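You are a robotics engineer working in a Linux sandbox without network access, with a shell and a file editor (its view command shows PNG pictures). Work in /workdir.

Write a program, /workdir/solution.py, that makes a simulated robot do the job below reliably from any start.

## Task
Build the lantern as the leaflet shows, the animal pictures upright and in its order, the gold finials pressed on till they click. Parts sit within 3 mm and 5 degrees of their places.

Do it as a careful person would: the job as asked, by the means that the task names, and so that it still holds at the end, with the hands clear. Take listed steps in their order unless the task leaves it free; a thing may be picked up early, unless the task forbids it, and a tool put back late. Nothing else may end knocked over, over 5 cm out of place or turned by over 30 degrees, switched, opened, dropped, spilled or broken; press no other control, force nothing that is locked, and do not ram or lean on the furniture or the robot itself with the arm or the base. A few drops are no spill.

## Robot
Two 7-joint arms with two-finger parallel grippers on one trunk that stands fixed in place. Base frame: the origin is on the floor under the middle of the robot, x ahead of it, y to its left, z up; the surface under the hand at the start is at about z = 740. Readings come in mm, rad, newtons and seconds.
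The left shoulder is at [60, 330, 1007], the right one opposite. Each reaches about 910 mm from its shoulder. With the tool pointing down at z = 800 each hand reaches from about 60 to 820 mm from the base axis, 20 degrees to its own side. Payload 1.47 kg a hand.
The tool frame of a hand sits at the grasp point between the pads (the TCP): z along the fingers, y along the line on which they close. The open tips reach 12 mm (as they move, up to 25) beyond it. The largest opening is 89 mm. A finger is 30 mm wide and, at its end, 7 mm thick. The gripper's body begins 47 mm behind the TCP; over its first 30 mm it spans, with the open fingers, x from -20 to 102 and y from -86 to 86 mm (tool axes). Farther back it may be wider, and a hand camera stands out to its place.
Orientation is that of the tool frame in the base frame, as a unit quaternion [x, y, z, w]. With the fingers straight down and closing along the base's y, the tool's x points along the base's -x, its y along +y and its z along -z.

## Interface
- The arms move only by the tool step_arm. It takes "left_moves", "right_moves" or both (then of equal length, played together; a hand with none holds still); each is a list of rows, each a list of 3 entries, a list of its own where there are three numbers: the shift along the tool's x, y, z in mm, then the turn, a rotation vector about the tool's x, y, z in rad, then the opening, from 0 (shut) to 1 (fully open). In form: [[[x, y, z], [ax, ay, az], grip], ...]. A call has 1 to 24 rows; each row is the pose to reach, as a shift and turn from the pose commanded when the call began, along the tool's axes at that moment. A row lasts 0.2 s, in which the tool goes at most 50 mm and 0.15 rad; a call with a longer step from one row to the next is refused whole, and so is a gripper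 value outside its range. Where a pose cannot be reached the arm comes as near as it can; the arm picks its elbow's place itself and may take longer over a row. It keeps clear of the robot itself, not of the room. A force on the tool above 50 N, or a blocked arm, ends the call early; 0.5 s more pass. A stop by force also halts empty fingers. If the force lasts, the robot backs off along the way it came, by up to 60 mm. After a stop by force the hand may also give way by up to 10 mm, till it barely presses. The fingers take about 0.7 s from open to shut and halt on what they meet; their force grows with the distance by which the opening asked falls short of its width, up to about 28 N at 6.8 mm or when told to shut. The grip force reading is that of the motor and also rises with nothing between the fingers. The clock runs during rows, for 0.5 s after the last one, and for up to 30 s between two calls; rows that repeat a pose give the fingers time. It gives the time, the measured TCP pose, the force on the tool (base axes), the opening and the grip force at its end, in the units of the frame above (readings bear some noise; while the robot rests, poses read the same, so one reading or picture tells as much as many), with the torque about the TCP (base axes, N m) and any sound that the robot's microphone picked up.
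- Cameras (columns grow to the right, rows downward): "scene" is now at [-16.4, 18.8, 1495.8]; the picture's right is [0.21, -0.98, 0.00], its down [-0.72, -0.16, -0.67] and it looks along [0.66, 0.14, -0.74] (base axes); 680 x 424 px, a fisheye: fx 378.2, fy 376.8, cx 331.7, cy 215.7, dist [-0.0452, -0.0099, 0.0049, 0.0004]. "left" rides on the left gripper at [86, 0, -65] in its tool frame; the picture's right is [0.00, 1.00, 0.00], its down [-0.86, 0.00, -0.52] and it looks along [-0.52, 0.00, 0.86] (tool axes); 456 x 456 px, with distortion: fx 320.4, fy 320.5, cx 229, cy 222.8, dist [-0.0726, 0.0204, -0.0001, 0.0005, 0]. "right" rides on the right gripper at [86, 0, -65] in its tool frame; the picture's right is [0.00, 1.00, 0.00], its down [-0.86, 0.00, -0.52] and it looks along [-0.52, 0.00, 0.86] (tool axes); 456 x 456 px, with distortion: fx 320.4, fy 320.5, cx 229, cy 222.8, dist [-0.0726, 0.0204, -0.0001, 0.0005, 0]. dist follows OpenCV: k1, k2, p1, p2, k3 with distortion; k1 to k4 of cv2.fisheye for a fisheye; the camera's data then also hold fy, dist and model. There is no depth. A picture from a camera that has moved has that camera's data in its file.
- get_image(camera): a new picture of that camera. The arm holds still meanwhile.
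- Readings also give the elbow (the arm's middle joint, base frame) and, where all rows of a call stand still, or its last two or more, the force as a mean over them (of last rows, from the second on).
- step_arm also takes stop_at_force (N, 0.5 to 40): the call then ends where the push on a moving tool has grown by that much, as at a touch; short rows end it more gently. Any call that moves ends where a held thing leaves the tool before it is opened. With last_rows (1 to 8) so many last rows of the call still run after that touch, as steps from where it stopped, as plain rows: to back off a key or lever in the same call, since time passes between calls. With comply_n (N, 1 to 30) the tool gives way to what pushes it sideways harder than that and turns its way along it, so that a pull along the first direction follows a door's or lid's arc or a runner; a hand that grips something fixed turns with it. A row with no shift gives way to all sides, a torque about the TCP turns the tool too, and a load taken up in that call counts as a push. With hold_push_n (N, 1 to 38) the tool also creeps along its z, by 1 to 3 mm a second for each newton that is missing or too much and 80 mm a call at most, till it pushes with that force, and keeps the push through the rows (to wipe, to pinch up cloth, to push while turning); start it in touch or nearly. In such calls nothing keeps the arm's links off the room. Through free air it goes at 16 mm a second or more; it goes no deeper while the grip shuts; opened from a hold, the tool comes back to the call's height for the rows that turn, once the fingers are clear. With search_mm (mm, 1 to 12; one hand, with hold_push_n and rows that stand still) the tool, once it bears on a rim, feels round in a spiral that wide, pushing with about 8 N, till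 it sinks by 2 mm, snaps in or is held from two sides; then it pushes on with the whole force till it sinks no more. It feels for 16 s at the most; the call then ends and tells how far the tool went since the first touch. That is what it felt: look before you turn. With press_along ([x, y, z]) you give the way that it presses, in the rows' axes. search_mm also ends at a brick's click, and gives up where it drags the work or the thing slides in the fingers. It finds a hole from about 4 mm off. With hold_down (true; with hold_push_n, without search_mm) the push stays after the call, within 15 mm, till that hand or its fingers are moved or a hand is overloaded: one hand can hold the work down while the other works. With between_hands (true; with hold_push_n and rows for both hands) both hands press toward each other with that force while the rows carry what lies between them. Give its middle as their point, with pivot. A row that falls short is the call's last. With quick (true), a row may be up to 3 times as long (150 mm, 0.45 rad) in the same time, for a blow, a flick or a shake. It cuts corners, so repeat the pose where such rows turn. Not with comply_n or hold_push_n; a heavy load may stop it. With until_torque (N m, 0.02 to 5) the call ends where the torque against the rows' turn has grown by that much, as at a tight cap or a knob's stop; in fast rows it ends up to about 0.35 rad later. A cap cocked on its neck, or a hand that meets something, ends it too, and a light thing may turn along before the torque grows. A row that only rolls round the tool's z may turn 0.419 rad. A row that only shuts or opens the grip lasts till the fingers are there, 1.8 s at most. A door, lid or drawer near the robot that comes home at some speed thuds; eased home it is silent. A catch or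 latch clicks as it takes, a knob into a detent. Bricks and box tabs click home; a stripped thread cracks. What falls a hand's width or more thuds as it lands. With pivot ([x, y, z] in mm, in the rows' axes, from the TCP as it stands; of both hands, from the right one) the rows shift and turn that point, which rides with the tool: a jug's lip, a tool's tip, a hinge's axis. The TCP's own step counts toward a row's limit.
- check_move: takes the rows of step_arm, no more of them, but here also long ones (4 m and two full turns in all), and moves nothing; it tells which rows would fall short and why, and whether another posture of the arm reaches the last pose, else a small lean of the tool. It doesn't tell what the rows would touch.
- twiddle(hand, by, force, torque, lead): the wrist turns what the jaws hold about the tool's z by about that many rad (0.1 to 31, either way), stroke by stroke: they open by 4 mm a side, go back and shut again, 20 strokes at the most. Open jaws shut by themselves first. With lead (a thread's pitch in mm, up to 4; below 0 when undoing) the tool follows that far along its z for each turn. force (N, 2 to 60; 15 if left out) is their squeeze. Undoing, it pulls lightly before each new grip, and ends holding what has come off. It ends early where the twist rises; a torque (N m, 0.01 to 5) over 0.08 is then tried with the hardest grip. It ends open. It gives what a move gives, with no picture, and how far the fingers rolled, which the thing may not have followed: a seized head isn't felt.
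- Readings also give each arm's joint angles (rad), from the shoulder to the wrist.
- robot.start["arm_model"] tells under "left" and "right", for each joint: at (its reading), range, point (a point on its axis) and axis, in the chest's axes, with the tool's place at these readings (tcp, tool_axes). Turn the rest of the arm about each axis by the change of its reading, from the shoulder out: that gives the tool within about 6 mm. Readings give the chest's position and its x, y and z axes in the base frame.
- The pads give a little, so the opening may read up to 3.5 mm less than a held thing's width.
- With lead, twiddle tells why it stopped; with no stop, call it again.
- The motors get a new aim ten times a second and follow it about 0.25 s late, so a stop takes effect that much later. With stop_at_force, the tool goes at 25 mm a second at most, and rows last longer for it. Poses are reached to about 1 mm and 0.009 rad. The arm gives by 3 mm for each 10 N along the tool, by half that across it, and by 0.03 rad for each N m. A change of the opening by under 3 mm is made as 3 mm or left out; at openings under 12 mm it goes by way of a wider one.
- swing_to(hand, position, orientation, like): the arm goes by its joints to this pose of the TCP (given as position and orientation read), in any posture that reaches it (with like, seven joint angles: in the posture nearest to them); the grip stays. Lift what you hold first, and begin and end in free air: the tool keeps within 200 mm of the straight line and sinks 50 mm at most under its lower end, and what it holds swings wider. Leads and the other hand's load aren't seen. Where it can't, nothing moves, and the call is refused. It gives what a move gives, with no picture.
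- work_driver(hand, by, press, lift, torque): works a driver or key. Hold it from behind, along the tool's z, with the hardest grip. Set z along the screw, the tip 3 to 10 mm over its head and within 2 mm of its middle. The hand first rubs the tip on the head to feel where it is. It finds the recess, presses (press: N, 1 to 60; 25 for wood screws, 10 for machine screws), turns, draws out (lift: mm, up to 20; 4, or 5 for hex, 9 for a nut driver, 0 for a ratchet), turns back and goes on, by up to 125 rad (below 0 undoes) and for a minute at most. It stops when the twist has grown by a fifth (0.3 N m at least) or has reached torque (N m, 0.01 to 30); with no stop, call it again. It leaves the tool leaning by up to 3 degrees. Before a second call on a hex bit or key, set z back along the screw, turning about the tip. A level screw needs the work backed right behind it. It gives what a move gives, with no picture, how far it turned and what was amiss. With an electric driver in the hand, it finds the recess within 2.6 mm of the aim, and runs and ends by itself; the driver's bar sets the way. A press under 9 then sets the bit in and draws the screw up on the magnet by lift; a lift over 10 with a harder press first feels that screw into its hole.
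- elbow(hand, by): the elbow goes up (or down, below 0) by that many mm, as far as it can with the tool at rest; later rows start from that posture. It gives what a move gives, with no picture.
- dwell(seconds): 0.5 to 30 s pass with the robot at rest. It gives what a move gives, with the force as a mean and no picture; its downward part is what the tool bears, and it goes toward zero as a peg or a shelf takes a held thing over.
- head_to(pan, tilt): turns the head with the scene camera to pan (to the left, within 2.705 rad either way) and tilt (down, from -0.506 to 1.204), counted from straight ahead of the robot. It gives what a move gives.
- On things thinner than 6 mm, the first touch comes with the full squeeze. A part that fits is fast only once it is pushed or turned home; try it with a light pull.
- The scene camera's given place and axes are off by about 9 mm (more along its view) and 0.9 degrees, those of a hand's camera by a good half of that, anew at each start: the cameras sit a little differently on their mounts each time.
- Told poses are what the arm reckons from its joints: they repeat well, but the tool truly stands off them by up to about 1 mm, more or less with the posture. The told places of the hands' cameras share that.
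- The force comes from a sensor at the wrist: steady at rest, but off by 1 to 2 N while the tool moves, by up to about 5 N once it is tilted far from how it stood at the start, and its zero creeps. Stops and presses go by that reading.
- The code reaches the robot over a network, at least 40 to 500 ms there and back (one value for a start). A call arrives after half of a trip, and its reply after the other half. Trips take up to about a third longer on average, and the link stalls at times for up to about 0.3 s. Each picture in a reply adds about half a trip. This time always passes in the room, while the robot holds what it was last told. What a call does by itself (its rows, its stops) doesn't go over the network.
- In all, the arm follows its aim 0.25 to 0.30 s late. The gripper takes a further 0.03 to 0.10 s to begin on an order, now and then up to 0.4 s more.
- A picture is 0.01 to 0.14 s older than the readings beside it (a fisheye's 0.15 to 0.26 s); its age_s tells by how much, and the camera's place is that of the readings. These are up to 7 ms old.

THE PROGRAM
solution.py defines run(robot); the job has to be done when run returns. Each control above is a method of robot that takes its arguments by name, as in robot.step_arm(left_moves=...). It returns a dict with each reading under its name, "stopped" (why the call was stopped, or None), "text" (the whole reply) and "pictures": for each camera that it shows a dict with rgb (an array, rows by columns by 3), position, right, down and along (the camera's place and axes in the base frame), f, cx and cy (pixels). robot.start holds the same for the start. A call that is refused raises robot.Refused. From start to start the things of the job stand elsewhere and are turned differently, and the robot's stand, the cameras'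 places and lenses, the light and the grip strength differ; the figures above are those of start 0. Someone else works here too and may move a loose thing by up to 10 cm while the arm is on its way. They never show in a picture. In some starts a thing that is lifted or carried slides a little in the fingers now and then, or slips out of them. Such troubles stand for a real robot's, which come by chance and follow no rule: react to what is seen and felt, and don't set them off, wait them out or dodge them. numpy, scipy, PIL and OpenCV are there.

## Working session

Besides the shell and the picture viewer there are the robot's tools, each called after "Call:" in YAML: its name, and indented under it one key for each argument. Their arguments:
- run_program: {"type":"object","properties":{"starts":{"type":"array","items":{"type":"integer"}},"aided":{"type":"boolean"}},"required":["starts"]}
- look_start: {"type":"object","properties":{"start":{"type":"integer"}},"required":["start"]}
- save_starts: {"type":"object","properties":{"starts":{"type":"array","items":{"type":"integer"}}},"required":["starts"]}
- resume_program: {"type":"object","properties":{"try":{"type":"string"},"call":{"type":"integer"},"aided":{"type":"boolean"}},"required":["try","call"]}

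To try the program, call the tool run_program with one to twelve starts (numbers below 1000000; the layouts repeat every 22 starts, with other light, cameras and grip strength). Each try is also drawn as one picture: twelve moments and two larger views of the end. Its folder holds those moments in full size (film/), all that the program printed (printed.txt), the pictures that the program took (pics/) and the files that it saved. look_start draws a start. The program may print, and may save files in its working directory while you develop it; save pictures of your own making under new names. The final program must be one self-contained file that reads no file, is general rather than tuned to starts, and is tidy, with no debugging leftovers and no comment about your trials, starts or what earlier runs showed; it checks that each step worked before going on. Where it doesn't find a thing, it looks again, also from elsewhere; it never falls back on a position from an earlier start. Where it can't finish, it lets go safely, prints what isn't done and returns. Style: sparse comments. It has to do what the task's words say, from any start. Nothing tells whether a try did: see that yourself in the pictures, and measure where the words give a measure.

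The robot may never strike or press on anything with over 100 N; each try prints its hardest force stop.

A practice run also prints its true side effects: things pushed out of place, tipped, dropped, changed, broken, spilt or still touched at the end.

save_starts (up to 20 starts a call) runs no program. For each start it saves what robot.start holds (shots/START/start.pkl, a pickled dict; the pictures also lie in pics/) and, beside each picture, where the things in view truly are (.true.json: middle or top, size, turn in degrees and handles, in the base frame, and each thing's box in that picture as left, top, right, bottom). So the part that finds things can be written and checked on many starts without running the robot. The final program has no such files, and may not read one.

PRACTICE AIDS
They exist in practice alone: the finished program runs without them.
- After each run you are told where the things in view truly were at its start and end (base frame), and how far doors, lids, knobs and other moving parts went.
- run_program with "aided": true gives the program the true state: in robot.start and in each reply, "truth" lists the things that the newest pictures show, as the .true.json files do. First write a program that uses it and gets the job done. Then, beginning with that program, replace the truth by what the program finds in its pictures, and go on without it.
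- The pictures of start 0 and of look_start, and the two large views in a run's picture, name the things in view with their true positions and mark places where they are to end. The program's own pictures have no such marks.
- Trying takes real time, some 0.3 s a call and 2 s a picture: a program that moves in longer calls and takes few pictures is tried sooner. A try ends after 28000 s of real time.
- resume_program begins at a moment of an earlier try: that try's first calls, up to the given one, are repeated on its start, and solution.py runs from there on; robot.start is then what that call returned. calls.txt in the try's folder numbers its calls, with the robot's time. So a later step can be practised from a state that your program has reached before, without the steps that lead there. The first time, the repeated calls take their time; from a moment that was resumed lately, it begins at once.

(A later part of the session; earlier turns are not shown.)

View /tmp/panes.png

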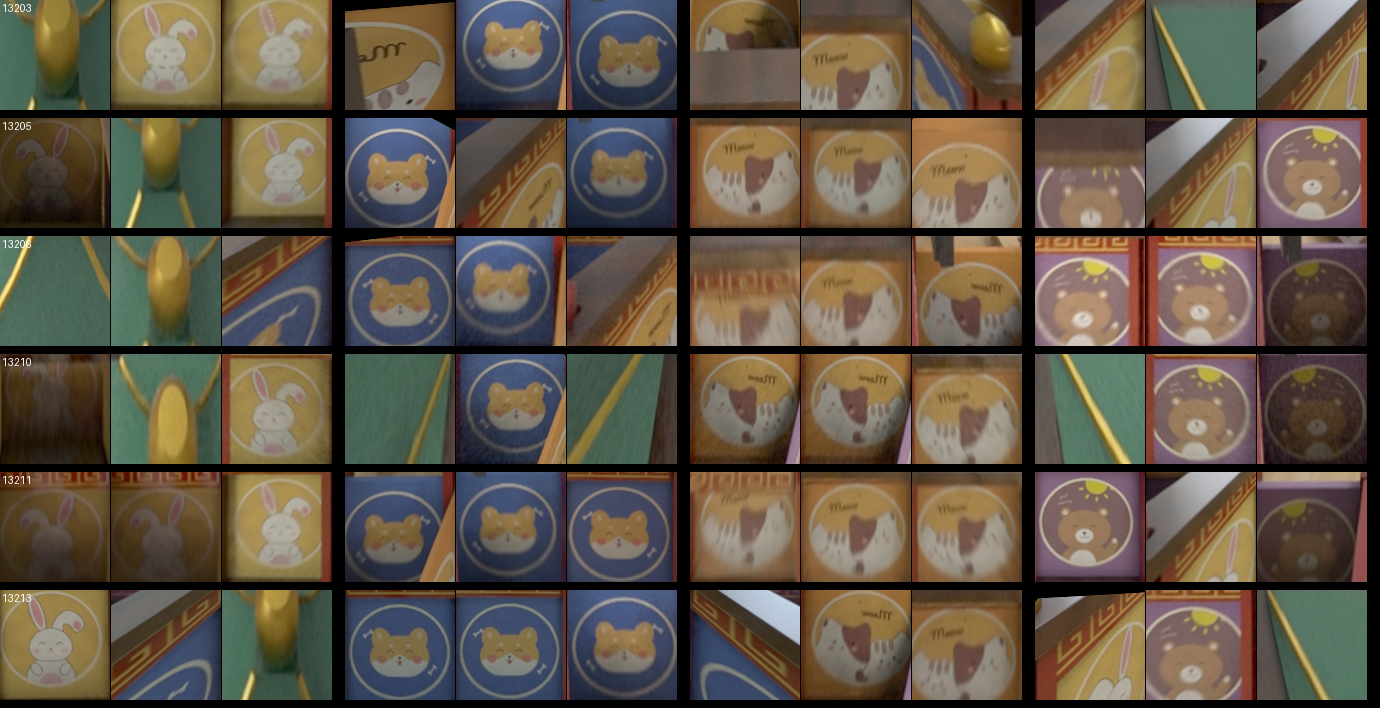

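View /tmp/astray.png

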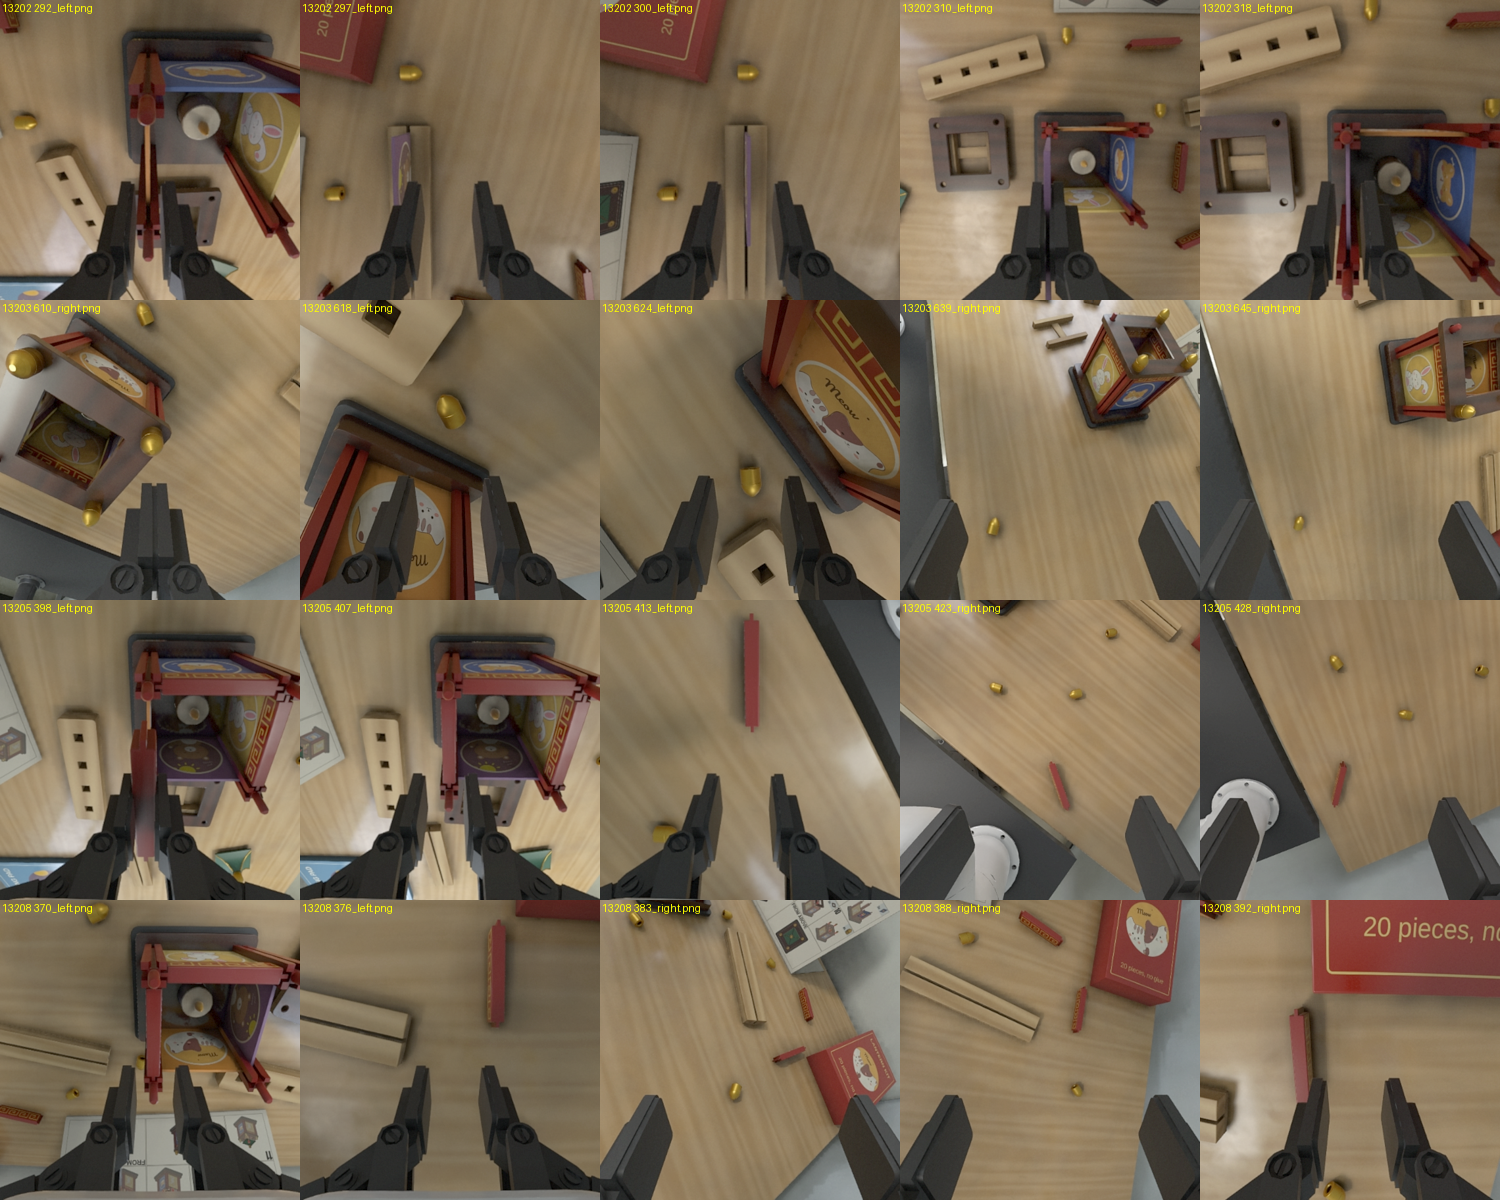

